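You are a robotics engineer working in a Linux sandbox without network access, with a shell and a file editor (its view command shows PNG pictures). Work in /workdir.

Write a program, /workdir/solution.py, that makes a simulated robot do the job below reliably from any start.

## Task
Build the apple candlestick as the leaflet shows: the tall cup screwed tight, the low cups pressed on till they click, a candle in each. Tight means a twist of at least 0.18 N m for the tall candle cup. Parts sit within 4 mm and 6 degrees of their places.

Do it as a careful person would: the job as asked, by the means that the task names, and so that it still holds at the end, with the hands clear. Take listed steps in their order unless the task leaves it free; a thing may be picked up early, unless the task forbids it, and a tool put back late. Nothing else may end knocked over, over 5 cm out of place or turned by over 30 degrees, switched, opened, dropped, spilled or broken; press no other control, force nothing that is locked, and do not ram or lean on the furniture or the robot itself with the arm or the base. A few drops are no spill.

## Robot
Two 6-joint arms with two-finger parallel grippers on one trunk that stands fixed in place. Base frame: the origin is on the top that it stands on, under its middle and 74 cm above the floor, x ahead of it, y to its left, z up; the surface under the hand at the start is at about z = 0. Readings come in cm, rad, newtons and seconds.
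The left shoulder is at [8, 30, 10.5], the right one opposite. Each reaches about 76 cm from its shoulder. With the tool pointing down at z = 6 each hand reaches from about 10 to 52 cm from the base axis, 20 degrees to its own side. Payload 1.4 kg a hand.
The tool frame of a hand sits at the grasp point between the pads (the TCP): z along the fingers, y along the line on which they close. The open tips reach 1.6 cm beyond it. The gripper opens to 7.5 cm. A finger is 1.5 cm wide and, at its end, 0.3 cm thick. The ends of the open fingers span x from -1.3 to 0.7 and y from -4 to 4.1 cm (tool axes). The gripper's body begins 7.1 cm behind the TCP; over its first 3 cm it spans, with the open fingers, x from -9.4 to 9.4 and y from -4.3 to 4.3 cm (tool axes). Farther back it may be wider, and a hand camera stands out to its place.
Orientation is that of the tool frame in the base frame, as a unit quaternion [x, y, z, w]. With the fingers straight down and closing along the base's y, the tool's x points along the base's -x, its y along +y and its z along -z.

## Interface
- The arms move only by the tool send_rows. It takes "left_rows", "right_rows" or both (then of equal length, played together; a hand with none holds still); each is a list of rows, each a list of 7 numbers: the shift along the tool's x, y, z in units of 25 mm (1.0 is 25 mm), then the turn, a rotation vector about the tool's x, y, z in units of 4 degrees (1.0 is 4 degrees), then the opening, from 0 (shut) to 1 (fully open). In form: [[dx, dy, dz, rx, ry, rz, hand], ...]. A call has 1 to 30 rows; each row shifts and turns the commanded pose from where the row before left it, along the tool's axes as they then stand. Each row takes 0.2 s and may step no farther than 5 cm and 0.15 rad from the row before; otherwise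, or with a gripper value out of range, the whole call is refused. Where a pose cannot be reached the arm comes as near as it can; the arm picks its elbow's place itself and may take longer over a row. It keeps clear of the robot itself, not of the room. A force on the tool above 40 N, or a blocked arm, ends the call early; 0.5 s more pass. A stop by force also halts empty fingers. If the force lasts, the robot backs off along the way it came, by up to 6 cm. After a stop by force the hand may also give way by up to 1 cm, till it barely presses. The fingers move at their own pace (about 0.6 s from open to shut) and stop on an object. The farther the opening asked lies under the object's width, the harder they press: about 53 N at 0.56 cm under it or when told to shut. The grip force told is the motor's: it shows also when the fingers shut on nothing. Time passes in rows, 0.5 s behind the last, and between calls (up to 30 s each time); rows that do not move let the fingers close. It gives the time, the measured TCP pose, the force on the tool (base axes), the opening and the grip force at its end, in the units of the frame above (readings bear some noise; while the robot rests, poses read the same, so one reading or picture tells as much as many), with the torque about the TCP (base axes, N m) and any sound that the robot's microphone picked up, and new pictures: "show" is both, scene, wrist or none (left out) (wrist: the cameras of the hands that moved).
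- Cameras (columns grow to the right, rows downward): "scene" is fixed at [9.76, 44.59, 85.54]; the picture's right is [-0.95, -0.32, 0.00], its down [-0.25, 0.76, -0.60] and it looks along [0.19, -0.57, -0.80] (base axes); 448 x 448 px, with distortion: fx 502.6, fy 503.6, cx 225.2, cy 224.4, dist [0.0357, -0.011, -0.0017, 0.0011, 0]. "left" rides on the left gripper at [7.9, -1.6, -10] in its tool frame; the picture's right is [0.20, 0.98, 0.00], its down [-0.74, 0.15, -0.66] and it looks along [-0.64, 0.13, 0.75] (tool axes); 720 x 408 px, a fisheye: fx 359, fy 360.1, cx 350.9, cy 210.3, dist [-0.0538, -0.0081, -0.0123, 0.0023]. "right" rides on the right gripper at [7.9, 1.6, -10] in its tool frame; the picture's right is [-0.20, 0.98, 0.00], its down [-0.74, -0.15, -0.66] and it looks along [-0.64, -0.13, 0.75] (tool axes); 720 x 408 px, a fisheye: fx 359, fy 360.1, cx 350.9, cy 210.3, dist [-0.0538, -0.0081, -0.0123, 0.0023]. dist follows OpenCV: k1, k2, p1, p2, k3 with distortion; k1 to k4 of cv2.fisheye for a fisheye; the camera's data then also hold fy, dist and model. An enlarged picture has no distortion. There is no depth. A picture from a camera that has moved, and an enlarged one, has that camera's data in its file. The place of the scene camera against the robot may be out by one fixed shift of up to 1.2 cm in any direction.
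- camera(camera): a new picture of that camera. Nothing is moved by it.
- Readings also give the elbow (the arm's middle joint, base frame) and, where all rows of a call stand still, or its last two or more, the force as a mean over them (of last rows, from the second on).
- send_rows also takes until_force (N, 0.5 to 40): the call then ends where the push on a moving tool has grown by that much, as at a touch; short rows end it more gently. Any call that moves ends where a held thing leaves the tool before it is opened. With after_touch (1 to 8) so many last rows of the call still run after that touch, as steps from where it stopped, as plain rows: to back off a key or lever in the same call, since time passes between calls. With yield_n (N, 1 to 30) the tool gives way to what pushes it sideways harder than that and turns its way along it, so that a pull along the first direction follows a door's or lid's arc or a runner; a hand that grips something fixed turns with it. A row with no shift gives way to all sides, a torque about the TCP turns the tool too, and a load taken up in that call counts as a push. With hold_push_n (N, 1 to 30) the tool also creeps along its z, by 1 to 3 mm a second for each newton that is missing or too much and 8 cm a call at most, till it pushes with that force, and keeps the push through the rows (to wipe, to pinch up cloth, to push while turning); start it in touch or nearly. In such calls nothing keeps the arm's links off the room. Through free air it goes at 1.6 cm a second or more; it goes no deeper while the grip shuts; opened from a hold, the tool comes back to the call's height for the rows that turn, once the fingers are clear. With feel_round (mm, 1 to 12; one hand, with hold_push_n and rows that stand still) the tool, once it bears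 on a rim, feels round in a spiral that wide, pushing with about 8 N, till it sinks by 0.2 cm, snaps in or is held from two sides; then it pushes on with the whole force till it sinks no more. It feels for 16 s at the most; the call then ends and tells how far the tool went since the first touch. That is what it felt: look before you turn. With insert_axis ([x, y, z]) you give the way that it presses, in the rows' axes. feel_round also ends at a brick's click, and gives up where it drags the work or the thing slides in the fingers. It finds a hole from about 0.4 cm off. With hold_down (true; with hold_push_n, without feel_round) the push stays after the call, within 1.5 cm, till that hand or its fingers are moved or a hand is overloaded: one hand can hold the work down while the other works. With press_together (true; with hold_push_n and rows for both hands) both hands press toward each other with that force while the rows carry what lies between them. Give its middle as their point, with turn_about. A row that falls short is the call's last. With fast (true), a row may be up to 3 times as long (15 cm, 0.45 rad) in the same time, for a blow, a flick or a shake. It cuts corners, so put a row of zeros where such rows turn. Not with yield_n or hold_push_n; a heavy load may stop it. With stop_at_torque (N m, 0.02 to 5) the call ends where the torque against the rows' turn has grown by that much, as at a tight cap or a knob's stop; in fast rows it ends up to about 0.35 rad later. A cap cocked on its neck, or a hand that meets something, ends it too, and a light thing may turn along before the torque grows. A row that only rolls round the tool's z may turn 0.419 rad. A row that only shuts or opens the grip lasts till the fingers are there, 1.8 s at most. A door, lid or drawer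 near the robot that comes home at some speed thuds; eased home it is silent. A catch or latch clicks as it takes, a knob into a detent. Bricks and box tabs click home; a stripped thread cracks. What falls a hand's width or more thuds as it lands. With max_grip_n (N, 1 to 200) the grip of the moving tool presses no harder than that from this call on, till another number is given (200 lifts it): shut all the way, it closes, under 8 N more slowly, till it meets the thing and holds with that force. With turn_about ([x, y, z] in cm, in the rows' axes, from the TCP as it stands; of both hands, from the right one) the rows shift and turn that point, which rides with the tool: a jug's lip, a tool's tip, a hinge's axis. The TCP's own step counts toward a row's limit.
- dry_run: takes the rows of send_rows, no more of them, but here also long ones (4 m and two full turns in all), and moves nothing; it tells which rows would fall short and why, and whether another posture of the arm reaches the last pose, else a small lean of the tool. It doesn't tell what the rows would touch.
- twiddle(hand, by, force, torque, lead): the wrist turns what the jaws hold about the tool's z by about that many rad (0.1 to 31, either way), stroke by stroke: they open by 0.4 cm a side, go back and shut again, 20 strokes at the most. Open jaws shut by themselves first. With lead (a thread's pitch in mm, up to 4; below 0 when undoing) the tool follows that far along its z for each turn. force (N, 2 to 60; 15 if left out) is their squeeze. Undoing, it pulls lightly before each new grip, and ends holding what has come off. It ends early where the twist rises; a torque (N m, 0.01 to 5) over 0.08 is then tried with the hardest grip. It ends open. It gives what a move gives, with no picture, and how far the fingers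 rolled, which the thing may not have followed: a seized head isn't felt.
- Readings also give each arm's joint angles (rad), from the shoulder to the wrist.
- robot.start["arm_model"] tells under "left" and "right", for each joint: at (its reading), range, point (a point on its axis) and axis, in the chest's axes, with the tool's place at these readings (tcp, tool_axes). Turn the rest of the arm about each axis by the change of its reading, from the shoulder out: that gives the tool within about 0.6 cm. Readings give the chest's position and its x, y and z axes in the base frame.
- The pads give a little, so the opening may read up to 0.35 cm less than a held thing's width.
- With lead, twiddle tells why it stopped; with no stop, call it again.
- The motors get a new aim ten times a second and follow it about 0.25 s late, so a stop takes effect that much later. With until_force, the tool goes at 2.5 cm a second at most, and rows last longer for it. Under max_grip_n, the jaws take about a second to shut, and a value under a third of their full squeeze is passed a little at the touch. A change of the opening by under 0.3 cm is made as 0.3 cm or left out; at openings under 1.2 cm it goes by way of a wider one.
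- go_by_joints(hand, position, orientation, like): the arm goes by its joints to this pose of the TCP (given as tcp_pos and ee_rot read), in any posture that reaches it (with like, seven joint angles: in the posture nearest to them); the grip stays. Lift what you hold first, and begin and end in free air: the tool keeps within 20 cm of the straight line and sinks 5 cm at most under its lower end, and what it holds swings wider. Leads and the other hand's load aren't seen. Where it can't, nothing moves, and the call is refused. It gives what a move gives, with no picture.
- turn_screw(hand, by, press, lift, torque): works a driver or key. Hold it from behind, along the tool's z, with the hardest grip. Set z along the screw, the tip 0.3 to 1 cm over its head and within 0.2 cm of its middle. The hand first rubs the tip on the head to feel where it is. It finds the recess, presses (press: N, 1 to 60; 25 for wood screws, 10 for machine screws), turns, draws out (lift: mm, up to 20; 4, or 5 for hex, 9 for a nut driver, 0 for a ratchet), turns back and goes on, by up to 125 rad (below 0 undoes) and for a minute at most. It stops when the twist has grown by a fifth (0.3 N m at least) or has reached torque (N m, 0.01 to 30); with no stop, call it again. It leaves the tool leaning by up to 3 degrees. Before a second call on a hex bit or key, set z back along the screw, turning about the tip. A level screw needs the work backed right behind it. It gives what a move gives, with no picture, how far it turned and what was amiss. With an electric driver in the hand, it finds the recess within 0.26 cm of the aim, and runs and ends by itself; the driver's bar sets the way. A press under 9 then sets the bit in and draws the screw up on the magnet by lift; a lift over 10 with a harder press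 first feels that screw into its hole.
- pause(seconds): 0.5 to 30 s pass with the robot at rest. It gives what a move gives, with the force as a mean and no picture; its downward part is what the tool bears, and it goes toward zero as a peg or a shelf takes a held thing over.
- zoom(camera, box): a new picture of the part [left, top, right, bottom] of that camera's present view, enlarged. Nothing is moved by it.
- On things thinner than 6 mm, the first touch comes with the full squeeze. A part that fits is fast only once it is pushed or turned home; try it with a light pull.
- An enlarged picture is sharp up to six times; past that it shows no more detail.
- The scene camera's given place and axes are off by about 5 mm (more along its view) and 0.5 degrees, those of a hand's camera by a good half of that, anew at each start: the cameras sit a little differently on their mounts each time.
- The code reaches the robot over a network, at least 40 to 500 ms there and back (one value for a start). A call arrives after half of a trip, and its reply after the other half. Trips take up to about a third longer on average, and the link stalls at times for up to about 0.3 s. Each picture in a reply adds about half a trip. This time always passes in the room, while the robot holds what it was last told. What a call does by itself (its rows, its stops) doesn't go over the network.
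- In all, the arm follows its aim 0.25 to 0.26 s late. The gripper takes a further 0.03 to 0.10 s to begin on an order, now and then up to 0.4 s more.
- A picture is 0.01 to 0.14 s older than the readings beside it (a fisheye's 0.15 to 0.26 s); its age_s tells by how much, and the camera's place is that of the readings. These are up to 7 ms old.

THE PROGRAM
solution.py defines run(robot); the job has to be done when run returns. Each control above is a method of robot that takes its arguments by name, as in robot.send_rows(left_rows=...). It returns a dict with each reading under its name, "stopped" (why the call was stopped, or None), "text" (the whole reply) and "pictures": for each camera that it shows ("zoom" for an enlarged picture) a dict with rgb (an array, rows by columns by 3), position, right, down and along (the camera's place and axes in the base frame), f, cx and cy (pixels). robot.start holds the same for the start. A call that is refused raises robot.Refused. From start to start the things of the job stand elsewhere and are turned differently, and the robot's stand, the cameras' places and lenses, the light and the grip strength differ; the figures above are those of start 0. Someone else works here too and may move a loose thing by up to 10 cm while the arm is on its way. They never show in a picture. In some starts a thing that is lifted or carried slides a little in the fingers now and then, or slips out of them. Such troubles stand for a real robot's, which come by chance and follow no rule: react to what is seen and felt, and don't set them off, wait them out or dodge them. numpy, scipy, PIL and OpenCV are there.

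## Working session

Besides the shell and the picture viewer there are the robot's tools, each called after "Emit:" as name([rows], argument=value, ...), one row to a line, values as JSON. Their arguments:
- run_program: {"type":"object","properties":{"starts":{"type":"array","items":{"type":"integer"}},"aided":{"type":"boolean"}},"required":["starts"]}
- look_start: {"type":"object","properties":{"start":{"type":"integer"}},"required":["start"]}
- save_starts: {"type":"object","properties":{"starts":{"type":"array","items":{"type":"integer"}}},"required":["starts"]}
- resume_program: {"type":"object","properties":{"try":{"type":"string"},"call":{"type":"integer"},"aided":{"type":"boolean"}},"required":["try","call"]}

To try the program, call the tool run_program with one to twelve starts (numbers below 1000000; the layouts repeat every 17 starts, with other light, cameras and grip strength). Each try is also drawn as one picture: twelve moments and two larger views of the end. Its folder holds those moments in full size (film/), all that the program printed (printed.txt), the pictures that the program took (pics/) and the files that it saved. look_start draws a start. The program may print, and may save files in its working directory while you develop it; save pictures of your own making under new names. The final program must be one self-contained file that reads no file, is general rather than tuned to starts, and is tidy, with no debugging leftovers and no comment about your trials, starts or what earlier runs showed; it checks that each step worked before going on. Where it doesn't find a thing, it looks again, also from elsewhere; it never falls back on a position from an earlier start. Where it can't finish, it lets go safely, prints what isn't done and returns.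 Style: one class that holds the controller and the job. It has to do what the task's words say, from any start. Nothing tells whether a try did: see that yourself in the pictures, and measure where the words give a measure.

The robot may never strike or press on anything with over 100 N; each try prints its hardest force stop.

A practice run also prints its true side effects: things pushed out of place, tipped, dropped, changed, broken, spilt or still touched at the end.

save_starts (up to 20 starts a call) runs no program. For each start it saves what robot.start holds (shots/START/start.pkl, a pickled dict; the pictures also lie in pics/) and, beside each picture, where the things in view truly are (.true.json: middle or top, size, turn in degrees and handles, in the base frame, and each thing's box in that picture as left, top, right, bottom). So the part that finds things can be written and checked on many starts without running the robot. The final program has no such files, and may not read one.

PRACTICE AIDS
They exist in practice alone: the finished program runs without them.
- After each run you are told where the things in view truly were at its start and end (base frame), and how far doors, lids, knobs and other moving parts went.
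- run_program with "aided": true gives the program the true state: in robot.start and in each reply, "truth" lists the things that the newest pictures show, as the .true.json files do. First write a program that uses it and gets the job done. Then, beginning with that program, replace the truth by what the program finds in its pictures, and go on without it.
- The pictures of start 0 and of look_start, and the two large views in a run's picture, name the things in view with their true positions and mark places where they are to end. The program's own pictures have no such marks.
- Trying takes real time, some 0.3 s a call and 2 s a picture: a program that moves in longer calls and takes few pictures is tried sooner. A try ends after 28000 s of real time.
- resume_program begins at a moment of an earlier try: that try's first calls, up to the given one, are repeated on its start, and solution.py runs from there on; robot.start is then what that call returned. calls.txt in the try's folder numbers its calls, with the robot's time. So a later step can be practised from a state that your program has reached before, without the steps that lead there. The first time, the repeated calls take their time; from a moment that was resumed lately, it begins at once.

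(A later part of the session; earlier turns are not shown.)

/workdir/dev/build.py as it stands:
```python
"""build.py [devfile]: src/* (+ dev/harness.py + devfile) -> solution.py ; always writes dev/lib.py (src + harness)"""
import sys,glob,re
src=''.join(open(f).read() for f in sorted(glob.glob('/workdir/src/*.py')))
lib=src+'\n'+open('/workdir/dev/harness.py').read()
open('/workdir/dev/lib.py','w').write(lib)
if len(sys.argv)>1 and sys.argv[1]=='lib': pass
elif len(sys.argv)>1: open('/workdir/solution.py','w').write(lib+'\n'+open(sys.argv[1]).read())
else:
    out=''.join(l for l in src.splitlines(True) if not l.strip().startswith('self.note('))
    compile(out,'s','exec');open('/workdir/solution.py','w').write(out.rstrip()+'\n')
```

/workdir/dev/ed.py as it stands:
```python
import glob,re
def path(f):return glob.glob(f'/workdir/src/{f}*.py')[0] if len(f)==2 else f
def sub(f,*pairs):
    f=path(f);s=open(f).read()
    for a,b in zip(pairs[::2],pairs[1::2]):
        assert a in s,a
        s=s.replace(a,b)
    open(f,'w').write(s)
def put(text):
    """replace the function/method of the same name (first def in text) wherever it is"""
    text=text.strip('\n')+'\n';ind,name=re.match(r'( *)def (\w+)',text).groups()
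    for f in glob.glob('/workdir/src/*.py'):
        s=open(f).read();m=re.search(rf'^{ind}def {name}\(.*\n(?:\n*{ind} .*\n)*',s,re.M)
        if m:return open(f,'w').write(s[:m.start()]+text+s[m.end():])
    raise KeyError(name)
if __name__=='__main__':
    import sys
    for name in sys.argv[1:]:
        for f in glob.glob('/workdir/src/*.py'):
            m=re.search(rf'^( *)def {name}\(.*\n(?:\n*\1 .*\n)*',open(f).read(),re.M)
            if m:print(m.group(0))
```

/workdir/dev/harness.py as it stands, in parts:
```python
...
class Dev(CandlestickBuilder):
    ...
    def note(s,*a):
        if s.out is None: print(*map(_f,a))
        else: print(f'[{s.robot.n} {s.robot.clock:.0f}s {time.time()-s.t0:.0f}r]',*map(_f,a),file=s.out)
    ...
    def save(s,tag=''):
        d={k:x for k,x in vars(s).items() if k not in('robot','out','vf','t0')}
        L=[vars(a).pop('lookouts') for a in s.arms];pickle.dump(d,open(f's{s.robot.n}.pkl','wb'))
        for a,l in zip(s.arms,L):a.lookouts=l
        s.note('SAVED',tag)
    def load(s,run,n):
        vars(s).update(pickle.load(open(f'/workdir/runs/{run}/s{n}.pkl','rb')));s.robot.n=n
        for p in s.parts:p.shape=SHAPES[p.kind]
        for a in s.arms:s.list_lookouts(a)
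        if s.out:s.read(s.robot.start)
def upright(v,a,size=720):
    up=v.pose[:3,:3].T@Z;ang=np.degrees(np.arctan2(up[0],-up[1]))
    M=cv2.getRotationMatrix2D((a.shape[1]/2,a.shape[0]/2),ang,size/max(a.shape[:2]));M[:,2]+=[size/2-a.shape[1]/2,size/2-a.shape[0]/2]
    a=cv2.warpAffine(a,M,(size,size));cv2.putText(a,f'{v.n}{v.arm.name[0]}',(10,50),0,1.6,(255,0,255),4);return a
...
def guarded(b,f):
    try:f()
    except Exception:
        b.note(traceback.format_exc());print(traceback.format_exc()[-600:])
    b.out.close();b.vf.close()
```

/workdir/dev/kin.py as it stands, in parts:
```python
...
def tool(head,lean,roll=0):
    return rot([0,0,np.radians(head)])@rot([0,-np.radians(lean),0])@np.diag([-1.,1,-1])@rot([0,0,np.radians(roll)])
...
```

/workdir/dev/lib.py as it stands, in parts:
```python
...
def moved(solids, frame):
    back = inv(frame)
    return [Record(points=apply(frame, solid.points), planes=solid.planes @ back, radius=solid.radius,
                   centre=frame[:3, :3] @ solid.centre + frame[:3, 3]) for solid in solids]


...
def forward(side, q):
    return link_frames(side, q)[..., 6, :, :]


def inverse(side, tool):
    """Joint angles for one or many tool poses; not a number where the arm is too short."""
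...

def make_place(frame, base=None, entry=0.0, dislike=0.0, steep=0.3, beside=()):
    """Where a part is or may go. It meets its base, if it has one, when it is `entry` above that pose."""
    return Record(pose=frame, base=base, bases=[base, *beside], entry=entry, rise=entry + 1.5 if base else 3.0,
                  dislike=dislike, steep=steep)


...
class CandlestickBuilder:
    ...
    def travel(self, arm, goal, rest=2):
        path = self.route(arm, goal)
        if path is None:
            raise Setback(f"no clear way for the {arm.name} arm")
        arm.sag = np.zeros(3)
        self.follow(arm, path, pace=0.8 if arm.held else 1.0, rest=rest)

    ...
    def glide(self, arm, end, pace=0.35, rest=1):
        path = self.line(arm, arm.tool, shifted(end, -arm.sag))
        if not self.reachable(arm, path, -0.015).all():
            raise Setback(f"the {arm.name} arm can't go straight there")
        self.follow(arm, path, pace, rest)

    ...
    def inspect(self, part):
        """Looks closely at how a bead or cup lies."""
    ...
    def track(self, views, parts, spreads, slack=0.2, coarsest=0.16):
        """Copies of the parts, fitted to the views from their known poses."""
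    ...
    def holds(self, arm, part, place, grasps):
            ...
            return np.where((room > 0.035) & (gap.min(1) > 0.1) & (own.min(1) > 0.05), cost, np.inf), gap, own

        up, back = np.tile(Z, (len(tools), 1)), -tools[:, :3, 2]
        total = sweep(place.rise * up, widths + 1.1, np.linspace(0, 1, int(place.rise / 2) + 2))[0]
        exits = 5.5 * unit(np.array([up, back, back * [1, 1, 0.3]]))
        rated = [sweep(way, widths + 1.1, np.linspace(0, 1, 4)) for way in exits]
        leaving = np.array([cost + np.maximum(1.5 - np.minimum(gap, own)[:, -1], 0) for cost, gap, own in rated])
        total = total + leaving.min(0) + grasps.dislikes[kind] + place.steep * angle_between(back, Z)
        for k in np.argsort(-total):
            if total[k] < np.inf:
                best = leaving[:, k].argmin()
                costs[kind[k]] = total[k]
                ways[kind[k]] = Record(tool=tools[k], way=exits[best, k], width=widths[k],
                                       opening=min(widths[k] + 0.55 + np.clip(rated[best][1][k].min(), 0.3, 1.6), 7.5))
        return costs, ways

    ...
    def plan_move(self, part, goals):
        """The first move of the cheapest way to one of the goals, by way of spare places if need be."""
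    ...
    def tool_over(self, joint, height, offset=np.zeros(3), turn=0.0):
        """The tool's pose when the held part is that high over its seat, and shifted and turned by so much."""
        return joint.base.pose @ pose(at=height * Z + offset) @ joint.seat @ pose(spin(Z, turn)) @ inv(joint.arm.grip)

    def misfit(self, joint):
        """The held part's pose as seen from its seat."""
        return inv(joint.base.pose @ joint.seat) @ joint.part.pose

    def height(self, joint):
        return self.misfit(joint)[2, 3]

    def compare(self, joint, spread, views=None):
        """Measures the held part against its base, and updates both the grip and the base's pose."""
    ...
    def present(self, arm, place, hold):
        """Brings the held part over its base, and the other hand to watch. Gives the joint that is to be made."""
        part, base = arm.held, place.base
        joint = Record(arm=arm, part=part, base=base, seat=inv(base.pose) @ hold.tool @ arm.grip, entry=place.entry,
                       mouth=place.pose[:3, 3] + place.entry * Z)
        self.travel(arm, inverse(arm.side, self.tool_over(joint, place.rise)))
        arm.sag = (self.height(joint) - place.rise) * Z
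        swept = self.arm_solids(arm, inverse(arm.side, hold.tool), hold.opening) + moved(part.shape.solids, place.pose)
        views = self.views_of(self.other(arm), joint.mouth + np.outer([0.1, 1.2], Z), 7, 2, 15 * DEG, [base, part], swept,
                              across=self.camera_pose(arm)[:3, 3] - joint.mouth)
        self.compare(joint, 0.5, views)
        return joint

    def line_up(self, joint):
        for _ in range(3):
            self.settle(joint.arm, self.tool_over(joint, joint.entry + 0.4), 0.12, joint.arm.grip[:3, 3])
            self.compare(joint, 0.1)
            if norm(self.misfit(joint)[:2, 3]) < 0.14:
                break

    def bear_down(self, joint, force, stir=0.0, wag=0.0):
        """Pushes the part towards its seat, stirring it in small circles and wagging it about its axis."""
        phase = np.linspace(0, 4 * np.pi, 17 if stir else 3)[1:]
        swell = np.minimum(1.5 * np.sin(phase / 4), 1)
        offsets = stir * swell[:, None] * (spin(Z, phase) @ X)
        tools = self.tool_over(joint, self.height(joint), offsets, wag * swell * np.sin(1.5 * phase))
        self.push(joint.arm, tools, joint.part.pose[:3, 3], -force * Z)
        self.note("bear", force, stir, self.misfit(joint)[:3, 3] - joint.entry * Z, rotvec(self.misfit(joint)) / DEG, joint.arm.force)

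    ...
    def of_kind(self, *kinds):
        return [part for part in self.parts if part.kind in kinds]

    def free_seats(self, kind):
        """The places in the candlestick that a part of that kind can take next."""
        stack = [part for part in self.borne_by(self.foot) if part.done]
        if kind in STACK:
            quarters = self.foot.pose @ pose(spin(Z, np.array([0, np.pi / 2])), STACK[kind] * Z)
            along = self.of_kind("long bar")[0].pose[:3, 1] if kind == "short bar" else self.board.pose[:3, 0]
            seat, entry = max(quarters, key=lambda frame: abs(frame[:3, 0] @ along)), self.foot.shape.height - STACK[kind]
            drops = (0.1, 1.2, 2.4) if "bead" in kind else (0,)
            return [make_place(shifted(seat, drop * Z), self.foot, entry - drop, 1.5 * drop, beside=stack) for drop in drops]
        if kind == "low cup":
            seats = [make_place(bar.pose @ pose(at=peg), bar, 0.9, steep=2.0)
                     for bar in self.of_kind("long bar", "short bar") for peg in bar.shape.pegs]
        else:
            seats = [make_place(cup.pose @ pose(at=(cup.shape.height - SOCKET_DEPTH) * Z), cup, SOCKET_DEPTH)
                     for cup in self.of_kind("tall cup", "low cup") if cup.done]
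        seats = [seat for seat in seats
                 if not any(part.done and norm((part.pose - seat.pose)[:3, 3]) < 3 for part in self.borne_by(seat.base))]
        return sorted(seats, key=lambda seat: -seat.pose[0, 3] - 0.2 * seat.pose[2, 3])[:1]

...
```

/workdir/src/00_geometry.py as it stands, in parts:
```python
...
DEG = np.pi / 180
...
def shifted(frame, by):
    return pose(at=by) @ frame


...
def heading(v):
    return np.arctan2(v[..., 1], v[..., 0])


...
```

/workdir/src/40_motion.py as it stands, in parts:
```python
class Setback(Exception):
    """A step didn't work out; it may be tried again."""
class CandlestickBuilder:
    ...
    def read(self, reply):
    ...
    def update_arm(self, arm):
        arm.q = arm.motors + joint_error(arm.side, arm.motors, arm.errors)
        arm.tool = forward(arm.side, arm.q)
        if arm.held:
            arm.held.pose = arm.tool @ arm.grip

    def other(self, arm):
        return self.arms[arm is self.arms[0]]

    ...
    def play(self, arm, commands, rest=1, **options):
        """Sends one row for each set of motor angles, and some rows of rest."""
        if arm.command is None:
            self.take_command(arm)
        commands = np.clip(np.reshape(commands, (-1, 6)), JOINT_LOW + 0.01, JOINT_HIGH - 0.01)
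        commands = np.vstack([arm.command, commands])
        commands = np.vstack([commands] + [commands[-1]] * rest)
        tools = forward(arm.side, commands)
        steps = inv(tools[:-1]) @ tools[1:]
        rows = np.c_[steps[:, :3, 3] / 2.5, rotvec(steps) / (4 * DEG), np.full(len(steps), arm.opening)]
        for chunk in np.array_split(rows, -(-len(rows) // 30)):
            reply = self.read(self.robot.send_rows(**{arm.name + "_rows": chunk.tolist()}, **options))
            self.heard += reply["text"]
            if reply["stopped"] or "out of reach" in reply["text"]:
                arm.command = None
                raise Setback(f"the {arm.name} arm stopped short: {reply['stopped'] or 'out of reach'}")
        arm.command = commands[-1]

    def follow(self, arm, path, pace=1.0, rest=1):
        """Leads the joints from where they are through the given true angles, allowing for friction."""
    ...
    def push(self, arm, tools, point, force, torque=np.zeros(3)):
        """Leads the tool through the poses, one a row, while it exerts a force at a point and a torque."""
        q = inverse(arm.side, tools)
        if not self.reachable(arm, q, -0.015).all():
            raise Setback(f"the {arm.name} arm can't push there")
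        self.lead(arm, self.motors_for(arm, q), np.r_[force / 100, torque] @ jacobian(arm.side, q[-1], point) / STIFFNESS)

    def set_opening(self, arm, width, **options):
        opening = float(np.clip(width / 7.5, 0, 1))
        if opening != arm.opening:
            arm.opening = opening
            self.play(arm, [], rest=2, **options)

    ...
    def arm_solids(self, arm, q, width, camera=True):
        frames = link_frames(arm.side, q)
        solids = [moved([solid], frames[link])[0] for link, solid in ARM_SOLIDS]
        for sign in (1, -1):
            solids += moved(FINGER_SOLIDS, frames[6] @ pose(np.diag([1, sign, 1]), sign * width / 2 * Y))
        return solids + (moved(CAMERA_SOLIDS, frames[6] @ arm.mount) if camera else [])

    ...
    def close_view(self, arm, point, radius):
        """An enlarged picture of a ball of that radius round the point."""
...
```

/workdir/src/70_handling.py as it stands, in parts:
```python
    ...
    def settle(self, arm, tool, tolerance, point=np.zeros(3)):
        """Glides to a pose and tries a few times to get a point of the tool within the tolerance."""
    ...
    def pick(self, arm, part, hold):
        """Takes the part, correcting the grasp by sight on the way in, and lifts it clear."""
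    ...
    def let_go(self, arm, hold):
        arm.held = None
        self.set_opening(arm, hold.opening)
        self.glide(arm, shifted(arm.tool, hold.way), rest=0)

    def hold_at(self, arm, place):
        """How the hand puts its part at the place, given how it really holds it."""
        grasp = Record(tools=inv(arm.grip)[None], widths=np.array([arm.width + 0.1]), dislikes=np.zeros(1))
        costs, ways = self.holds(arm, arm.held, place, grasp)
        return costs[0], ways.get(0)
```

Emit:
run_program(starts=[1,8,2,4])

```text
start 1: the program ran to its end; ended at 704 s after 225 calls; force stops 0; side effects: none; picture: runs/015_start1/film.png
truly, at the start (base frame, cm): candlestick foot middle [38.0, -3.0, 9.1], turned -90.0 degrees; red apple bead middle [27.8, 24.4, 3.5], turned 93.0 degrees; long candle arm middle [44.5, 17.0, 2.5], turned -90.0 degrees; yellow apple bead middle [23.2, 10.9, 3.5], turned -153.0 degrees; short candle arm middle [37.5, 17.0, 2.5], turned -90.0 degrees; short candle middle [38.5, -17.0, 6.2], turned -90.0 degrees; short candle middle [38.5, -22.5, 6.2], turned -90.0 degrees; short candle middle [38.5, -28.0, 6.2], turned -94.0 degrees; short candle middle [44.5, -19.7, 6.2], turned -90.0 degrees; short candle middle [44.5, -25.2, 6.2], turned -90.0 degrees; tall candle cup middle [24.6, -30.9, 2.9], turned 57.0 degrees; low candle cup middle [33.0, -14.5, 2.9], turned -90.0 degrees; low candle cup middle [33.0, -21.5, 2.9], turned -90.0 degrees; low candle cup middle [26.8, -17.2, 2.9], turned -54.0 degrees; low candle cup middle [25.9, -8.3, 2.9], turned 136.0 degrees; candlestick work board middle [36.0, -3.0, 1.5], turned -90.0 degrees
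truly, at the end (base frame, cm): candlestick foot middle [38.0, -3.0, 9.1], turned -90.0 degrees; red apple bead middle [38.0, -3.0, 5.7], turned 68.0 degrees; long candle arm middle [38.0, -3.0, 9.3], turned -88.0 degrees; yellow apple bead middle [38.1, -2.9, 11.9], turned -179.0 degrees; short candle arm middle [38.0, -3.0, 15.5], turned -1.0 degrees; short candle middle [38.5, -17.0, 6.2], turned -90.0 degrees; short candle middle [38.5, -22.5, 6.2], turned -90.0 degrees; short candle middle [38.5, -28.1, 6.2], turned -94.0 degrees; short candle middle [44.5, -19.7, 6.2], turned -90.0 degrees; short candle middle [44.5, -25.2, 6.2], turned -90.0 degrees; tall candle cup middle [24.6, -30.9, 2.9], turned 57.0 degrees; low candle cup middle [33.0, -14.5, 2.9], turned -90.0 degrees; low candle cup middle [33.0, -21.5, 2.9], turned -90.0 degrees; low candle cup middle [26.8, -17.2, 2.9], turned -54.0 degrees; low candle cup middle [25.9, -8.3, 2.9], turned 136.0 degrees

start 8: the program ran to its end; ended at 648 s after 222 calls; force stops 0; side effects: none; picture: runs/015_start8/film.png
truly, at the start (base frame, cm): candlestick foot middle [38.0, -3.0, 9.1], turned -90.0 degrees; red apple bead middle [25.0, 19.5, 3.5], turned -115.0 degrees; long candle arm middle [44.5, 17.0, 2.5], turned -90.0 degrees; yellow apple bead middle [28.5, 12.0, 3.5], turned -90.0 degrees; short candle arm middle [37.5, 17.0, 2.5], turned -90.0 degrees; short candle middle [38.5, -17.0, 6.2], turned -90.0 degrees; short candle middle [38.5, -22.5, 6.2], turned -90.0 degrees; short candle middle [38.5, -27.9, 6.2], turned -90.0 degrees; short candle middle [44.5, -19.7, 6.2], turned -90.0 degrees; short candle middle [44.5, -25.2, 6.2], turned -90.0 degrees; tall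 candle cup middle [25.0, -5.6, 2.9], turned -38.0 degrees; low candle cup middle [33.0, -14.5, 2.9], turned -90.0 degrees; low candle cup middle [33.0, -21.5, 2.9], turned -90.0 degrees; low candle cup middle [27.2, 4.8, 2.9], turned -150.0 degrees; low candle cup middle [20.9, -23.2, 1.7], turned 9.0 degrees; candlestick work board middle [36.0, -3.0, 1.5], turned -90.0 degrees
truly, at the end (base frame, cm): candlestick foot middle [38.0, -3.0, 9.1], turned -90.0 degrees; red apple bead middle [37.9, -3.0, 5.7], turned 2.0 degrees; long candle arm middle [38.0, -3.0, 9.3], turned -90.0 degrees; yellow apple bead middle [38.0, -3.0, 11.9], turned -101.0 degrees; short candle arm middle [37.9, -3.0, 15.5], turned 0.0 degrees; short candle middle [38.5, -17.0, 6.2], turned -90.0 degrees; short candle middle [38.5, -22.5, 6.2], turned -90.0 degrees; short candle middle [38.6, -28.0, 6.2], turned -90.0 degrees; short candle middle [44.5, -19.7, 6.2], turned -90.0 degrees; short candle middle [44.5, -25.2, 6.2], turned -90.0 degrees; tall candle cup middle [25.0, -5.6, 2.9], turned -38.0 degrees; low candle cup middle [33.0, -14.5, 2.9], turned -90.0 degrees; low candle cup middle [33.0, -21.5, 2.9], turned -90.0 degrees; low candle cup middle [27.2, 4.8, 2.9], turned -150.0 degrees; low candle cup middle [20.9, -23.2, 1.7], turned 9.0 degrees

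start 2: the program ran to its end; ended at 246 s after 73 calls; force stops 0; side effects: none; picture: runs/015_start2/film.png
truly, at the start (base frame, cm): candlestick foot middle [32.6, 2.0, 9.1], turned -88.0 degrees; red apple bead middle [3.3, 10.9, 2.6], turned -142.0 degrees; long candle arm middle [38.5, 22.2, 2.5], turned -88.0 degrees; yellow apple bead middle [25.3, 17.3, 3.5], turned -14.0 degrees; short candle arm middle [31.5, 22.0, 2.5], turned -88.0 degrees; short candle middle [33.5, -11.9, 6.2], turned -88.0 degrees; short candle middle [33.7, -17.4, 6.2], turned -88.0 degrees; short candle middle [33.9, -22.9, 6.2], turned -88.0 degrees; short candle middle [39.6, -14.5, 6.2], turned -88.0 degrees; short candle middle [39.8, -19.9, 6.2], turned -88.0 degrees; tall candle cup middle [19.9, 1.1, 2.9], turned 149.0 degrees; low candle cup middle [28.0, -9.6, 2.9], turned -88.0 degrees; low candle cup middle [28.2, -16.6, 2.9], turned -88.0 degrees; low candle cup middle [16.8, -24.8, 1.8], turned -101.0 degrees; low candle cup middle [33.0, -31.6, 1.8], turned -171.0 degrees; candlestick work board middle [30.6, 2.0, 1.5], turned -88.0 degrees
truly, at the end (base frame, cm): candlestick foot middle [32.6, 2.0, 9.1], turned -88.0 degrees; red apple bead middle [3.3, 10.9, 2.6], turned -142.0 degrees; long candle arm middle [38.5, 22.2, 2.5], turned -88.0 degrees; yellow apple bead middle [25.3, 17.3, 3.5], turned -14.0 degrees; short candle arm middle [31.5, 22.0, 2.5], turned -88.0 degrees; short candle middle [33.5, -11.9, 6.2], turned -88.0 degrees; short candle middle [33.7, -17.4, 6.2], turned -88.0 degrees; short candle middle [33.9, -22.9, 6.2], turned -88.0 degrees; short candle middle [39.6, -14.5, 6.2], turned -88.0 degrees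; short candle middle [39.8, -19.9, 6.2], turned -88.0 degrees; tall candle cup middle [19.9, 1.1, 2.9], turned 149.0 degrees; low candle cup middle [28.0, -9.6, 2.9], turned -88.0 degrees; low candle cup middle [28.2, -16.6, 2.9], turned -88.0 degrees; low candle cup middle [16.8, -24.8, 1.8], turned -101.0 degrees; low candle cup middle [33.0, -31.6, 1.8], turned -171.0 degrees; candlestick work board middle [30.6, 2.0, 1.5], turned -88.0 degrees
 ~~~~~~~~~~^^^^^^^^^^^^^^^^^^^^^^
  File "solution.py", line 1148, in glide
    self.follow(arm, path, pace, rest)
    ~~~~~~~~~~~^^^^^^^^^^^^^^^^^^^^^^^
  File "solution.py", line 754, in follow
    self.lead(arm, motors[1:], np.zeros(6), rest)
    ~~~~~~~~~^^^^^^^^^^^^^^^^^^^^^^^^^^^^^^^^^^^^
  File "solution.py", line 768, in lead
    self.play(arm, commands, rest)
    ~~~~~~~~~^^^^^^^^^^^^^^^^^^^^^
  File "solution.py", line 741, in play
    raise Setback(f"the {arm.name} arm stopped short: {reply['stopped'] or 'out of reach'}")
<run_path>.Setback: the left arm stopped short: out of reach

start 4: the program ran to its end; ended at 666 s after 230 calls; force stops 0; side effects: none; picture: runs/015_start4/film.png
truly, at the start (base frame, cm): candlestick foot middle [37.8, 3.4, 9.1], turned -89.0 degrees; red apple bead middle [24.2, 34.7, 3.5], turned 37.0 degrees; long candle arm middle [44.0, 23.5, 2.5], turned -89.0 degrees; yellow apple bead middle [25.0, 19.6, 3.5], turned -94.0 degrees; short candle arm middle [37.0, 23.3, 2.5], turned -89.0 degrees; short candle middle [38.5, -10.6, 6.2], turned -89.0 degrees; short candle middle [38.6, -16.1, 6.2], turned -89.0 degrees; short candle middle [38.7, -21.6, 6.2], turned -89.0 degrees; short candle middle [44.5, -13.2, 6.2], turned -89.0 degrees; short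 candle middle [44.6, -18.7, 6.2], turned -89.0 degrees; tall candle cup middle [26.9, -30.3, 2.4], turned -70.0 degrees; low candle cup middle [33.0, -8.2, 2.9], turned -89.0 degrees; low candle cup middle [33.1, -15.2, 2.9], turned -89.0 degrees; low candle cup middle [27.2, -15.0, 2.9], turned 120.0 degrees; low candle cup middle [21.4, 1.6, 1.7], turned -173.0 degrees; candlestick work board middle [35.8, 3.3, 1.5], turned -89.0 degrees
truly, at the end (base frame, cm): candlestick foot middle [37.8, 3.4, 9.1], turned -89.0 degrees; red apple bead middle [37.9, 3.4, 5.7], turned -6.0 degrees; long candle arm middle [37.8, 3.4, 9.3], turned -87.0 degrees; yellow apple bead middle [37.8, 3.4, 11.9], turned -112.0 degrees; short candle arm middle [37.8, 3.3, 15.5], turned 1.0 degrees; short candle middle [38.5, -10.6, 6.2], turned -89.0 degrees; short candle middle [38.6, -16.1, 6.2], turned -89.0 degrees; short candle middle [38.7, -21.6, 6.2], turned -89.0 degrees; short candle middle [44.5, -13.2, 6.2], turned -89.0 degrees; short candle middle [44.6, -18.7, 6.2], turned -89.0 degrees; tall candle cup middle [26.8, -30.4, 2.3], turned -72.0 degrees; low candle cup middle [33.0, -8.2, 2.9], turned -89.0 degrees; low candle cup middle [33.1, -15.2, 2.9], turned -89.0 degrees; low candle cup middle [27.2, -15.0, 2.9], turned 120.0 degrees; low candle cup middle [21.4, 1.6, 1.7], turned -173.0 degrees
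```

```bash
cd /workdir; tail -n +9 runs/015_start2/log.txt | grep -v '^ ' | cut -c1-400; for s in 1 8 4; do grep -E "plan|bear|slid|seen|TEXT" runs/015_start$s/log.txt | cut -d']' -f2- | tr -s ' ' | awk -v s=$s 's==4 || /plan/ || /bear [3-9]/'; done
```

```text
[58 167s 250r] search ((long bar [39.06 21.04  1.97] 0.58) (long bar [32.63 23.82  2.64] 0.00) (long bar [26.79  7.69  2.32] 0.09))
[58 167s 251r] search ((short bar [32.04 21.04  2.06] 0.53) (short bar [33.32 14.57  2.55] 0.00) (short bar [30.   21.41  2.44] 0.00))
[58 167s 251r] SAVED red bead
[65 218s 286r] inspect red bead [0.54 0.52] [-0.08  0.18 -0.  ] tilt 37.42
[65 218s 288r] plan red bead left hops 1 cost 5.46 lean -48.00 to [32.53  0.99  4.29]
[70 241s 305r] track (red bead [0.54] [140] [-0.15 -0.05 -0.22] [0.16 0.3  0.05])
[71 244s 307r]   settle [ 0.01  0.15 -0.07]
[72 244s 308r] track (red bead [0.51] [135] [ 0.02 -0.07 -0.01] [-0.53  0.11  0.44])
[73 246s 309r]   TEXT left hand out of reach, approached as far as the arm can: row 3 (row 3: the arm would meet the robot's body; short by 0.3 cm and 0.0 rad)
[73 246s 309r] Traceback (most recent call last):
<run_path>.Setback: the left arm stopped short: out of reach

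 plan red bead left hops 1 cost 2.18 lean -36.00 to [37.31 -2.82 3.15]
 bear 3 0.12 [ -0.12 0.27 -13.59] [0.82 1.15 0.47] [ 1.1 -0.3 1.4]
 plan long bar left hops 1 cost 1.40 lean 45.00 to [37.1 -2.82 7.43]
 bear 3 0.12 [-0.13 0.08 -8.99] [-0.7 0.62 0.32] [ 1.5 -0.5 3. ]
 plan yellow bead right hops 1 cost 1.27 lean 36.00 to [37.35 -2.73 9.35]
 plan short bar left hops 1 cost 1.46 lean 48.00 to [37.45 -2.86 13.78]
 plan red bead left hops 1 cost 2.28 lean -36.00 to [38.22 -2.59 3.08]
 plan long bar left hops 1 cost 1.42 lean 45.00 to [38.1 -2.61 7.43]
 bear 3 0.12 [ 0.26 0.06 -1.19] [ 0.86 -1.39 0.58] [ 1.1 -0.8 1.2]
 plan yellow bead right hops 1 cost 1.28 lean 42.00 to [38.24 -2.38 9.15]
 plan short bar left hops 1 cost 1.46 lean 48.00 to [38.35 -2.64 13.75]
 plan red bead left hops 1 cost 2.56 lean -36.00 to [38.01 4.11 3.04]
 seen [-0.15 0.31 1.43] [-0.5 0.22 -1.91]
 seen [-0.08 -0.01 0.64] [-0.23 0.57 -0.22]
 bear 2 0 [-0.47 0.11 -0.49] [0.21 2.05 0.1 ] [ 0.3 -0.5 -0.4]
 bear 2 0 [-0.28 0.05 -1.4 ] [0.33 1.8 0.02] [ 1.2 -1. 0.4]
 bear 2 0 [-0.22 0.24 -2.21] [0.44 1.05 0.39] [ 1.6 -1. -0.4]
 slid [-0.09 0.03 8.51] [1.3 1.1 2.2]
 slid [-0.1 -0.02 5.75] [0.8 1. 1.1]
 slid [-0.14 -0.03 2.77] [ 0.4 1.5 -0.2]
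 slid [-0.14 -0.06 0.03] [ 0. -0.3 -0.4]
 bear 0 0.00 [ -0.14 -0.02 -13.45] [-0.34 0.22 0.19] [0.1 0.2 1.9]
 plan long bar left hops 1 cost 1.62 lean 42.00 to [37.76 3.95 7.37]
 seen [-0.15 0.44 1.12] [-1.17 -1.03 -2.39]
 seen [-0.12 -0.09 0.42] [ 0.12 -0.39 -0.23]
 seen [-0.02 0.08 0.38] [ 0.62 -0.65 -0.86]
 bear 2 0 [ 0.16 0.16 -0.07] [ 0.5 -0.48 -0.31] [ 0.9 -0.4 2.6]
 bear 2 0 [ 0.13 0.16 -0.09] [-0.02 -0.03 -0.14] [0.3 0.1 3.6]
 bear 3 0.12 [ 0.11 0.16 -0.13] [-0.19 0.16 -0.17] [0.9 0.3 5.1]
 bear 4 0.22 [ 0.01 0.3 -0.12] [0.05 0.17 0. ] [ 0.2 -0.5 5.5]
 bear 6 0.15 [-0.04 0.18 -1.31] [ 0.57 -1.02 -0.5 ] [ 1.3 -0.3 1.5]
 bear 2 0 [ 0.04 0.09 -1.29] [ 0.06 0.15 -0.42] [ 0. -0.7 3.3]
 bear 3 0.12 [ 0.03 0.08 -1.33] [-0.12 0.18 -0.44] [-1. -0.3 2.9]
 bear 4 0.22 [-0.12 0.03 -2.51] [ 0.37 -0.76 -0.86] [ 1.6 -1.3 0.7]
 slid [-0.11 -0.04 3.48] [ 1.2 -1.7 0.2]
 slid [-0.12 0. 0.76] [-0.7 -0.6 0.2]
 slid [-0.12 0.01 0.38] [-0.1 -0.8 0.3]
 slid [-0.17 -0. 0.2 ] [ 0.2 -0.4 -0.2]
 bear 0 0.00 [-0.08 -0.03 -8.9 ] [0.01 0.05 0.11] [ 0.9 -1.7 -0.2]
 plan yellow bead right hops 1 cost 1.31 lean 48.00 to [38.15 4.47 9.24]
 seen [-0.41 -0.43 1.84] [-2.08 0.88 6.65]
 seen [ 0. -0.06 0.47] [-0.07 0.51 0.27]
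 bear 2 0 [-0.22 -0.33 -0.17] [-1.26 0.68 0.27] [1.4 1.2 2.2]
 bear 2 0 [-0.27 -0.3 -1.16] [-1.17 0.99 -0.04] [0.7 0.5 0.5]
 bear 2 0 [-0.14 -0.08 -1.72] [-0.89 0.52 0.35] [1.8 1.2 0.4]
 slid [-0.07 -0.07 2.72] [0.8 0.6 0.6]
 slid [-0. -0.12 0.34] [ 0.5 -0.2 -0.1]
 slid [ 0.02 -0.09 0.31] [-0.8 -0.3 0.4]
 bear 3 0.12 [-0.14 -0.1 -7.3 ] [-0.51 0.35 0.2 ] [ 0.1 -1.2 1.5]
 bear 0 0.00 [-0.02 -0.05 -7.24] [ 0.05 0.17 -0.02] [1.4 1. 0.2]
 plan short bar left hops 1 cost 1.55 lean 39.00 to [38.15 4.18 13.44]
 seen [ 0.29 -0.08 0.84] [-0.47 -0.9 -0.51]
 seen [0.08 0.09 0.65] [-0.18 -0.35 -0.04]
 bear 2 0 [ 0.18 -0.33 -0.16] [-1.08 -0.95 0.19] [ 0.9 -1.2 0.6]
 bear 2 0 [ 0.28 -0.19 -1.14] [-1.06 -0.81 -0.07] [ 1.2 -1.4 0.6]
 bear 2 0 [ 0.07 -0.23 -1.77] [-0.53 -0.61 -0.03] [ 0.3 -1.2 0.2]
 slid [ 0.08 -0.04 0.09] [ 0.2 -0.2 1.6]
 bear 0 0.00 [ 0.08 -0.01 -2.64] [-0.04 0.01 0.01] [ 0.3 0.3 -0.4]
```

```bash
cd /workdir && cat > /tmp/e.py <<'EOF'
import sys;sys.path.insert(0,'dev')
from ed import *
sub('40','''            if reply["stopped"] or "out of reach" in reply["text"]:
                arm.command = None
                raise Setback(f"the {arm.name} arm stopped short: {reply['stopped'] or 'out of reach'}")
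''','''            if reply["stopped"] or "out of reach" in reply["text"]:
                arm.command = None
                if reply["stopped"] or norm((forward(arm.side, arm.motors) - tools[-1])[:3, 3]) > 1.2:
                    raise Setback(f"the {arm.name} arm stopped short: {reply['stopped'] or 'out of reach'}")
                return
''')
sub('20','steep=0.3, beside=()):','steep=0.3, beside=(), threaded=False):','dislike=dislike, steep=steep)','dislike=dislike, steep=steep, threaded=threaded)')
sub('80','1.5 * drop, beside=stack) for drop in drops]','1.5 * drop, beside=stack,\n                               threaded=kind == "tall cup") for drop in drops]')
sub('65','''        for k in np.argsort(-total):''','''        clear = np.zeros((len(costs), 24), bool)
        clear[kind, turn] = total < np.inf
        strokes = np.cumprod([clear[kind, turn - k] for k in range(1, 13)], axis=0).sum(0) * 15 * DEG
        total = total + place.threaded * 6 / (strokes + 0.1)
        for k in np.argsort(-total):''','width=widths[k],\n','width=widths[k], stroke=strokes[k],\n')
sub('75','''        swept = self.arm_solids(arm, inverse(arm.side, hold.tool), hold.opening) + moved(part.shape.solids, place.pose)
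''','''        swept = moved(part.shape.solids, place.pose)
        for turn in np.linspace(0, -hold.stroke, 1 + 6 * place.threaded):
            swept += self.arm_solids(arm, inverse(arm.side, self.tool_over(joint, 0, turn=turn)), hold.opening)
''','''                break

    def bear_down''','''                break
        self.glide(joint.arm, self.tool_over(joint, joint.entry - 0.2), pace=0.1)
        self.note("touch", self.misfit(joint)[:3, 3] - joint.entry * Z, joint.arm.force)

    def bear_down''')
s=open('src/70_handling.py').read()
open('src/70_handling.py','w').write(s+'''
    def set_down(self, arm, place, hold):
        """Puts the held part on the board or the table."""
        part = arm.held
        self.travel(arm, inverse(arm.side, shifted(hold.tool, place.rise * Z)))
        self.settle(arm, shifted(hold.tool, 0.7 * Z), 0.3)
        self.glide(arm, shifted(hold.tool, -0.2 * Z), pace=0.1)
        self.note("set down", (arm.tool - hold.tool)[:3, 3], arm.force)
        self.let_go(arm, hold)
''')
EOF
python3 /tmp/e.py && cat > dev/t7.py <<'EOF'

def find_state(robot,run):
    import glob
    for f in glob.glob(f'/workdir/runs/{run}_start*/s*.pkl'):
        try:d=pickle.load(open(f,'rb'))
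        except Exception:continue
        if all(norm(forward(a.side,a.motors)[:3,3]-robot.start[a.name+'_tcp_pos'])<0.012 for a in d['arms']):return f.split('/')[-2],int(f.split('/')[-1][1:-4])
def run(robot):
    b=Dev(robot);b.load('015_start1',225)
    def job():
        kind='tall cup';p=b.of_kind(kind)[0]
        while 1:
            b.inspect(p)
            m=b.plan_move(p,b.free_seats(kind));b.pick(m.arm,p,m.hold);arm=m.arm
            c,h=b.hold_at(arm,m.place);b.note('hold',c,h.stroke/DEG)
            if m.place.base:break
            b.set_down(arm,m.place,h)
        j=b.present(arm,m.place,h);b.line_up(j);b.compare(j,.1)
        b.bear_down(j,2);b.bear_down(j,2.5,.12);b.compare(j,.1)
        b.j,b.h=j,h;b.save('on tip')
        bar=b.of_kind('short bar')[0]
        def turn(a0,a1,force):
            a=np.linspace(a0,a1,int(abs(a1-a0)/(4*DEG))+2)[1:]
            b.push(arm,b.tool_over(j,j.h,turn=a),j.mouth,-force*Z)
        for k in range(12):
            for a0,a1 in zip(*[np.linspace(0,-h.stroke,4)[i:] for i in (0,1)]):
                j.h=b.height(j);turn(a0,a1,2)
                M=b.misfit(j)
                b.note('turn',k,a1/DEG,heading(M[:3,0])/DEG,M[:3,3],arm.force,(arm.torque+np.cross(arm.tool[:3,3]-j.mouth,arm.force)/100))
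            v=b.close_view(b.other(arm),j.mouth,7)
            c,f=b.track([v],[p,bar],[[.1,.1,.3,.03,.03,.01],[.1,.1,.1,.02,.02,.2]]);b.note('gap',(inv(f.pose)@c.pose)[:3,3]-1.6*Z)
            b.note([(t['name'],t.get('middle'),t.get('turn')) for t in b.robot.truth if 'tall' in t['name'] or 'foot' in t['name']] if k else b.robot.truth[:2])
            if f.score<.3:break
            arm.held=None;b.bear=None;b.set_opening(arm,4.0);turn(-h.stroke,0,0);b.save('open');b.set_opening(arm,0);arm.held=p;b.update_arm(arm);b.note('w',arm.width)
    guarded(b,job)
EOF
python3 dev/build.py dev/t7.py; python3 -c "
import json;print(json.load(open('/workdir/shots/1/pics/000_scene.true.json')))" | cut -c1-600
```

```text
{'time_s': 0.0, 'things': [{'name': 'candlestick foot', 'centre': [38.0, -3.0, 9.1], 'size': [14.0, 14.0, 15.7], 'yaw': -90.0, 'tilt': 0, 'foot_top_z': [1.2, 16.9], 'box': [171, 206, 232, 279]}, {'name': 'red apple bead', 'centre': [27.8, 24.4, 3.5], 'size': [5.4, 5.4, 4.6], 'yaw': 93.0, 'tilt': 0, 'foot_top_z': [1.2, 5.8], 'box': [138, 348, 159, 373]}, {'name': 'long candle arm', 'centre': [44.5, 17.0, 2.5], 'size': [21.2, 2.8, 2.5], 'yaw': -90.0, 'tilt': 0, 'foot_top_z': [1.2, 3.7], 'box': [76, 279, 142, 334]}, {'name': 'yellow apple bead', 'centre': [23.2, 10.9, 3.5], 'size': [5.4, 5.4, 4.6
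```

```bash
cd /workdir && python3 - <<'EOF'
import re
s=open('dev/t7.py').read()
i=s.index('def find_state');j=s.index('def run(')
s=s[:i]+s[j:]
s=s.replace("b.note([(t['name'],t.get('middle'),t.get('turn')) for t in b.robot.truth if 'tall' in t['name'] or 'foot' in t['name']] if k else b.robot.truth[:2])","b.true('tall','foot')").replace("b.load('015_start1',225)","b.resume('015')")
open('dev/t7.py','w').write(s)
h=open('dev/harness.py').read()
h=h.replace("def upright(","""    def resume(s,run):
        import glob;best=[]
        for f in glob.glob(f'/workdir/runs/{run}_start*/s[0-9]*.pkl'):
            d=pickle.load(open(f,'rb'))
            best.append((sum(norm(forward(a.side,a.motors)[:3,3]-s.robot.start[a.name+'_tcp_pos']) for a in d['arms'])+abs(d.get('clock',s.robot.start['clock'])-s.robot.start['clock'])*1e-3,f))
        e,f=min(best);s.load(f.split('/')[-2],int(f.split('/')[-1][1:-4]));s.note('resumed',f,e)
    def true(s,*names):
        s.note('TRUE',*[(t['name'],t['centre'],t['yaw'],t['tilt']) for t in s.robot.truth or [] if any(n in t['name'] for n in names)])
def upright(""",1).replace("        d={k:x for k,x in vars(s).items() if k not in('robot','out','vf','t0')}\n","        s.clock=s.robot.clock;d={k:x for k,x in vars(s).items() if k not in('robot','out','vf','t0')}\n")
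open('dev/harness.py','w').write(h)
EOF
python3 dev/build.py dev/t7.py; grep SAVED runs/015_start{1,8,4}/log.txt | grep tall
```

```text
runs/015_start1/log.txt:[225 704s 966r] SAVED tall
runs/015_start8/log.txt:[222 648s 835r] SAVED tall
runs/015_start4/log.txt:[230 666s 926r] SAVED tall
```

Emit:
resume_program(try="015_start1", call=225, aided=true)

```text
start 1: the program ran to its end; ended at 1053 s after 124 calls; force stops 0; side effects: stake short is still touched; stake top is still touched; picture: runs/016_start1/film.png
truly, at the start (base frame, cm): candlestick foot middle [38.0, -3.0, 9.1], turned -90.0 degrees; red apple bead middle [27.8, 24.4, 3.5], turned 93.0 degrees; long candle arm middle [44.5, 17.0, 2.5], turned -90.0 degrees; yellow apple bead middle [23.2, 10.9, 3.5], turned -153.0 degrees; short candle arm middle [37.5, 17.0, 2.5], turned -90.0 degrees; short candle middle [38.5, -17.0, 6.2], turned -90.0 degrees; short candle middle [38.5, -22.5, 6.2], turned -90.0 degrees; short candle middle [38.5, -28.0, 6.2], turned -94.0 degrees; short candle middle [44.5, -19.7, 6.2], turned -90.0 degrees; short candle middle [44.5, -25.2, 6.2], turned -90.0 degrees; tall candle cup middle [24.6, -30.9, 2.9], turned 57.0 degrees; low candle cup middle [33.0, -14.5, 2.9], turned -90.0 degrees; low candle cup middle [33.0, -21.5, 2.9], turned -90.0 degrees; low candle cup middle [26.8, -17.2, 2.9], turned -54.0 degrees; low candle cup middle [25.9, -8.3, 2.9], turned 136.0 degrees; candlestick work board middle [36.0, -3.0, 1.5], turned -90.0 degrees
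truly, at the end (base frame, cm): candlestick foot middle [38.0, -3.0, 9.1], turned -90.0 degrees; red apple bead middle [38.1, -3.0, 5.7], turned 68.0 degrees; long candle arm middle [38.1, -3.0, 9.3], turned -88.0 degrees; yellow apple bead middle [38.1, -2.9, 11.9], turned -179.0 degrees; short candle arm middle [38.0, -3.0, 15.5], turned 6.0 degrees; short candle middle [38.5, -17.0, 6.2], turned -90.0 degrees; short candle middle [38.5, -22.5, 6.2], turned -90.0 degrees; short candle middle [38.5, -28.1, 6.2], turned -94.0 degrees; short candle middle [44.5, -19.7, 6.2], turned -90.0 degrees; short candle middle [44.5, -25.2, 6.2], turned -90.0 degrees; tall candle cup middle [38.0, -3.0, 18.4], turned 103.0 degrees; low candle cup middle [33.0, -14.5, 2.9], turned -90.0 degrees; low candle cup middle [33.0, -21.5, 2.9], turned -90.0 degrees; low candle cup middle [26.8, -17.2, 2.9], turned -54.0 degrees; low candle cup middle [25.9, -8.3, 2.9], turned 136.0 degrees; candlestick work board middle [36.0, -3.0, 1.5], turned -90.0 degrees
```

```bash
cd /workdir && cat > dev/l.sh <<'EOF'
#!/bin/bash
# l.sh run pattern [antipattern]
grep -E "${2:-.}" /workdir/runs/$1/log.txt | grep -vE "${3:-^ZZ}" | sed -E 's/^\[([0-9]+) [^]]*\]/\1/; s/ +/ /g; s/\[ /[/g; s/([^0-9])0\.([0-9])/\1.\2/g' | cut -c1-${W:-220}
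EOF
chmod +x dev/l.sh; dev/l.sh 016_start1 . "settle|track|SAVED open| w "
```

```text
225 resumed /workdir/runs/015_start1/s225.pkl .07
230 inspect tall cup [.71 .78] [-.08 .2 .23] tilt 74.62
230 plan tall cup right hops 1 cost 4.79 lean 60.00 to [37.62 -2.73 15.45]
238 gripped 2.46 2.70
240 hold 3.91 105.00
252 seen [.05 -.44 1.19] [.7 .78 -.24]
258 seen [-.05 .01 .24] [.51 .78 -.21]
259 touch [-.05 .05 -.12] [1. 1.2 0. ]
261 seen [.01 .05 -.21] [.9 .71 -.31]
262 bear 2 .00 [-.2 -.03 -.72] [.45 .84 -.18] [1.1 1. .8]
263 bear 2.50 .12 [-.11 .03 -.78] [.25 .4 -.31] [-1.7 -.3 2.9]
265 seen [0. .02 -.8 ] [.33 -.07 -.26]
265 SAVED on tip
266 turn 0 -35.00 -34.47 [.11 .13 .27] [1.9 1. 3.2] [-.34 .15 .07]
267 turn 0 -70.00 -68.96 [.15 .12 .24] [1.7 0. .8] [-.17 .22 .07]
268 turn 0 -105.00 -104.27 [.26 .06 .25] [1.8 -.7 1.7] [-.12 .36 .04]
269 gap [.1 -.11 .48]
269 TRUE (candlestick foot (38.00 -3.00 9.10) -90.00 0) (tall candle cup (38.00 -3.00 18.80) 167.00 0)
273 turn 1 -35.00 -34.47 [.18 .09 .16] [1.1 1.9 2.5] [-.01 .12 .02]
274 turn 1 -70.00 -69.55 [.19 .07 .13] [1.3 -.4 1.1] [-.06 .1 .06]
275 turn 1 -105.00 -104.62 [.23 -.06 .12] [.1 -2.1 1.2] [.02 -.01 .03]
276 gap [0. -.06 .41]
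276 TRUE (candlestick foot (38.00 -3.00 9.10) -90.00 0) (tall candle cup (38.00 -3.00 18.80) 66.00 0)
280 turn 2 -35.00 -34.52 [.14 .13 -.03] [.8 .9 3.1] [-.16 .24 .06]
281 turn 2 -70.00 -69.55 [.17 .07 -.08] [-.5 -1.1 -.1] [.08 -.2 .05]
282 turn 2 -105.00 -104.12 [.23 -.01 -.07] [.4 -1.2 1.5] [-.08 .07 .04]
283 gap [.03 -.08 .39]
283 TRUE (candlestick foot (38.00 -3.00 9.10) -90.00 0) (tall candle cup (38.00 -3.00 18.70) -39.00 0)
287 turn 3 -35.00 -34.50 [.2 .08 -.12] [.7 1.6 2.3] [-.34 .07 .04]
288 turn 3 -70.00 -68.87 [.15 -.04 -.16] [.7 -.9 .4] [-.07 -.07 .05]
289 turn 3 -105.00 -104.33 [.19 -.08 -.15] [.4 .1 .7] [-.16 -.09 -.01]
290 gap [-.01 -.06 .34]
290 TRUE (candlestick foot (38.00 -3.00 9.10) -90.00 0) (tall candle cup (38.00 -3.00 18.70) -148.00 0)
294 turn 4 -35.00 -34.31 [.08 .16 -.45] [.9 -.8 3.4] [.01 .08 .04]
295 turn 4 -70.00 -69.34 [.12 .14 -.51] [-1.2 -1.6 1.6] [.03 -.1 .04]
296 turn 4 -105.00 -104.12 [.18 .04 -.5 ] [.4 -.6 2.1] [-.05 .05 .09]
297 gap [0. -.11 .29]
297 TRUE (candlestick foot (38.00 -3.00 9.10) -90.00 0) (tall candle cup (38.00 -3.00 18.70) 109.00 0)
301 turn 5 -35.00 -34.42 [.12 .14 -.82] [1. .8 2.7] [-.07 .04 .06]
302 turn 5 -70.00 -69.08 [.13 .08 -.9 ] [-.7 -.8 2.1] [-.01 -.05 .03]
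303 turn 5 -105.00 -104.28 [.18 0. -.88] [-1.9 -1.9 1.2] [.04 -.1 .08]
304 gap [.1 -.39 .11]
304 TRUE (candlestick foot (38.00 -3.00 9.10) -90.00 0) (tall candle cup (38.00 -3.00 18.60) 4.00 0)
308 turn 6 -35.00 -34.13 [.13 .09 -1.29] [.1 .7 2.9] [-.13 -.08 .05]
309 turn 6 -70.00 -69.06 [.12 -.04 -1.33] [-1.7 -1.5 1.1] [-.08 -.14 .05]
310 turn 6 -105.00 -104.23 [.13 -.1 -1.31] [.1 -.5 2.3] [-.19 .08 0. ]
311 gap [-.04 -.31 -1.96]
311 TRUE (candlestick foot (38.00 -3.00 9.10) -90.00 0) (tall candle cup (38.00 -3.00 18.60) -100.00 0)
315 turn 7 -35.00 -34.49 [.14 .11 -1.66] [.5 -1. 3.8] [.03 -.01 .02]
316 turn 7 -70.00 -69.11 [.17 .05 -1.72] [-2.4 -1.7 2.2] [.14 -.12 .04]
317 turn 7 -105.00 -104.17 [.18 -.02 -1.69] [-.3 -1.1 1.5] [.02 -.13 .06]
318 gap [-.07 -.28 -2.2 ]
318 TRUE (candlestick foot (38.00 -3.00 9.10) -90.00 0) (tall candle cup (38.00 -3.00 18.50) 156.00 0)
322 turn 8 -35.00 -34.21 [.13 .11 -2.2 ] [-1.4 -.5 4.8] [-.05 -.08 .06]
323 turn 8 -70.00 -69.22 [.13 .04 -2.24] [-1.4 -1.2 2.7] [.01 -.08 .04]
324 turn 8 -105.00 -104.22 [.13 -.06 -2.23] [-.5 -.9 1.4] [-.11 0. -.03]
325 gap [-.11 -.2 -2.26]
325 TRUE (candlestick foot (38.00 -3.00 9.10) -90.00 0) (tall candle cup (38.00 -3.00 18.50) 51.00 0)
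329 turn 9 -35.00 -34.46 [.1 .13 -2.74] [-1.8 -1.7 4. ] [-.01 -.07 -.04]
330 turn 9 -70.00 -69.32 [.16 .06 -2.77] [-2.6 -1.5 2.3] [.04 -.1 .01]
331 turn 9 -105.00 -104.47 [.11 -.11 -2.76] [-.3 -.6 1.3] [-.1 -.01 .06]
332 gap [-.17 -.19 -2.33]
332 TRUE (candlestick foot (38.00 -3.00 9.10) -90.00 0) (tall candle cup (38.00 -3.00 18.50) -53.00 0)
336 turn 10 -35.00 -33.84 [.2 .02 -3.31] [.7 .4 3.6] [-.3 .02 .02]
337 turn 10 -70.00 -69.33 [.11 -.08 -3.37] [-1.9 -1.9 2.7] [-.02 -.08 .05]
338 turn 10 -105.00 -103.93 [.16 -.13 -3.36] [-.2 -.6 4. ] [-.22 .17 .04]
339 gap [-.14 -.14 -2.84]
339 TRUE (candlestick foot (38.00 -3.00 9.10) -90.00 0) (tall candle cup (38.00 -3.00 18.40) -157.00 0)
343 turn 11 -35.00 -33.70 [.23 -.06 -3.67] [-.8 .1 3. ] [-.09 -.1 .02]
344 turn 11 -70.00 -69.17 [.16 -.12 -3.71] [-2.1 -2.1 1.9] [-.2 -.11 .07]
345 turn 11 -105.00 -104.49 [.08 -.22 -3.69] [1.5 .1 2.5] [-.29 .02 -.01]
346 gap [-.3 -.21 -3.03]
346 TRUE (candlestick foot (38.00 -3.00 9.10) -90.00 0) (tall candle cup (38.00 -3.00 18.40) 100.00 0)
```

```bash
cd /workdir && ls runs/016_start1/v*.jpg | sed 's/.*\/v//; s/.jpg//' | tr '\n' ' '
```

```text
227 230 234 236 240 247 251 252 257 258 260 261 264 265 269 276 283 290 297 304 311 318 325 332 339 346 
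```

```bash
cd /workdir; cat > dev/t8.py <<'EOF'

def run(robot):
    b=Dev(robot);b.resume('016')
    def job():
        j,h=b.j,b.h;arm=j.arm;p=j.part;h0=b.height(j);done=0
        def turn(a0,a1,force):
            a=np.linspace(a0,a1,int(abs(a1-a0)/(4*DEG))+2)[1:]
            b.push(arm,b.tool_over(j,h0-done/(2*np.pi)*.125,turn=a),j.mouth,-force*Z)
        big=0
        for k in range(17):
            A=np.linspace(0,-h.stroke,2 if k<12 else 16)
            for a0,a1 in zip(A,A[1:]):
                turn(a0,a1,2*(k<2));done+=a0-a1
                M=b.misfit(j);t=(arm.torque+np.cross(arm.tool[:3,3]-j.mouth,arm.force)/100)
                b.note('turn',k,round(done/DEG),(heading(M[:3,0])-a1)/DEG,M[:3,3],arm.force,t)
                if k>=12:
                    b.robot.camera(camera='scene');b.note('T',*[(t['yaw'],t['centre'][2]) for t in b.robot.truth if any(n in t['name'] for n in('foot','tall','short candle arm'))])
                big+=t[2]>.17
                if big>4:return
            turn(a1,a1,0);arm.held=None;b.set_opening(arm,4.0);turn(-h.stroke,0,0);b.set_opening(arm,0);arm.held=p;b.update_arm(arm);b.done=done;b.h0=h0;b.save('shut')
    guarded(b,job)
EOF
python3 dev/build.py dev/t8.py
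```

```text
(no output)
```

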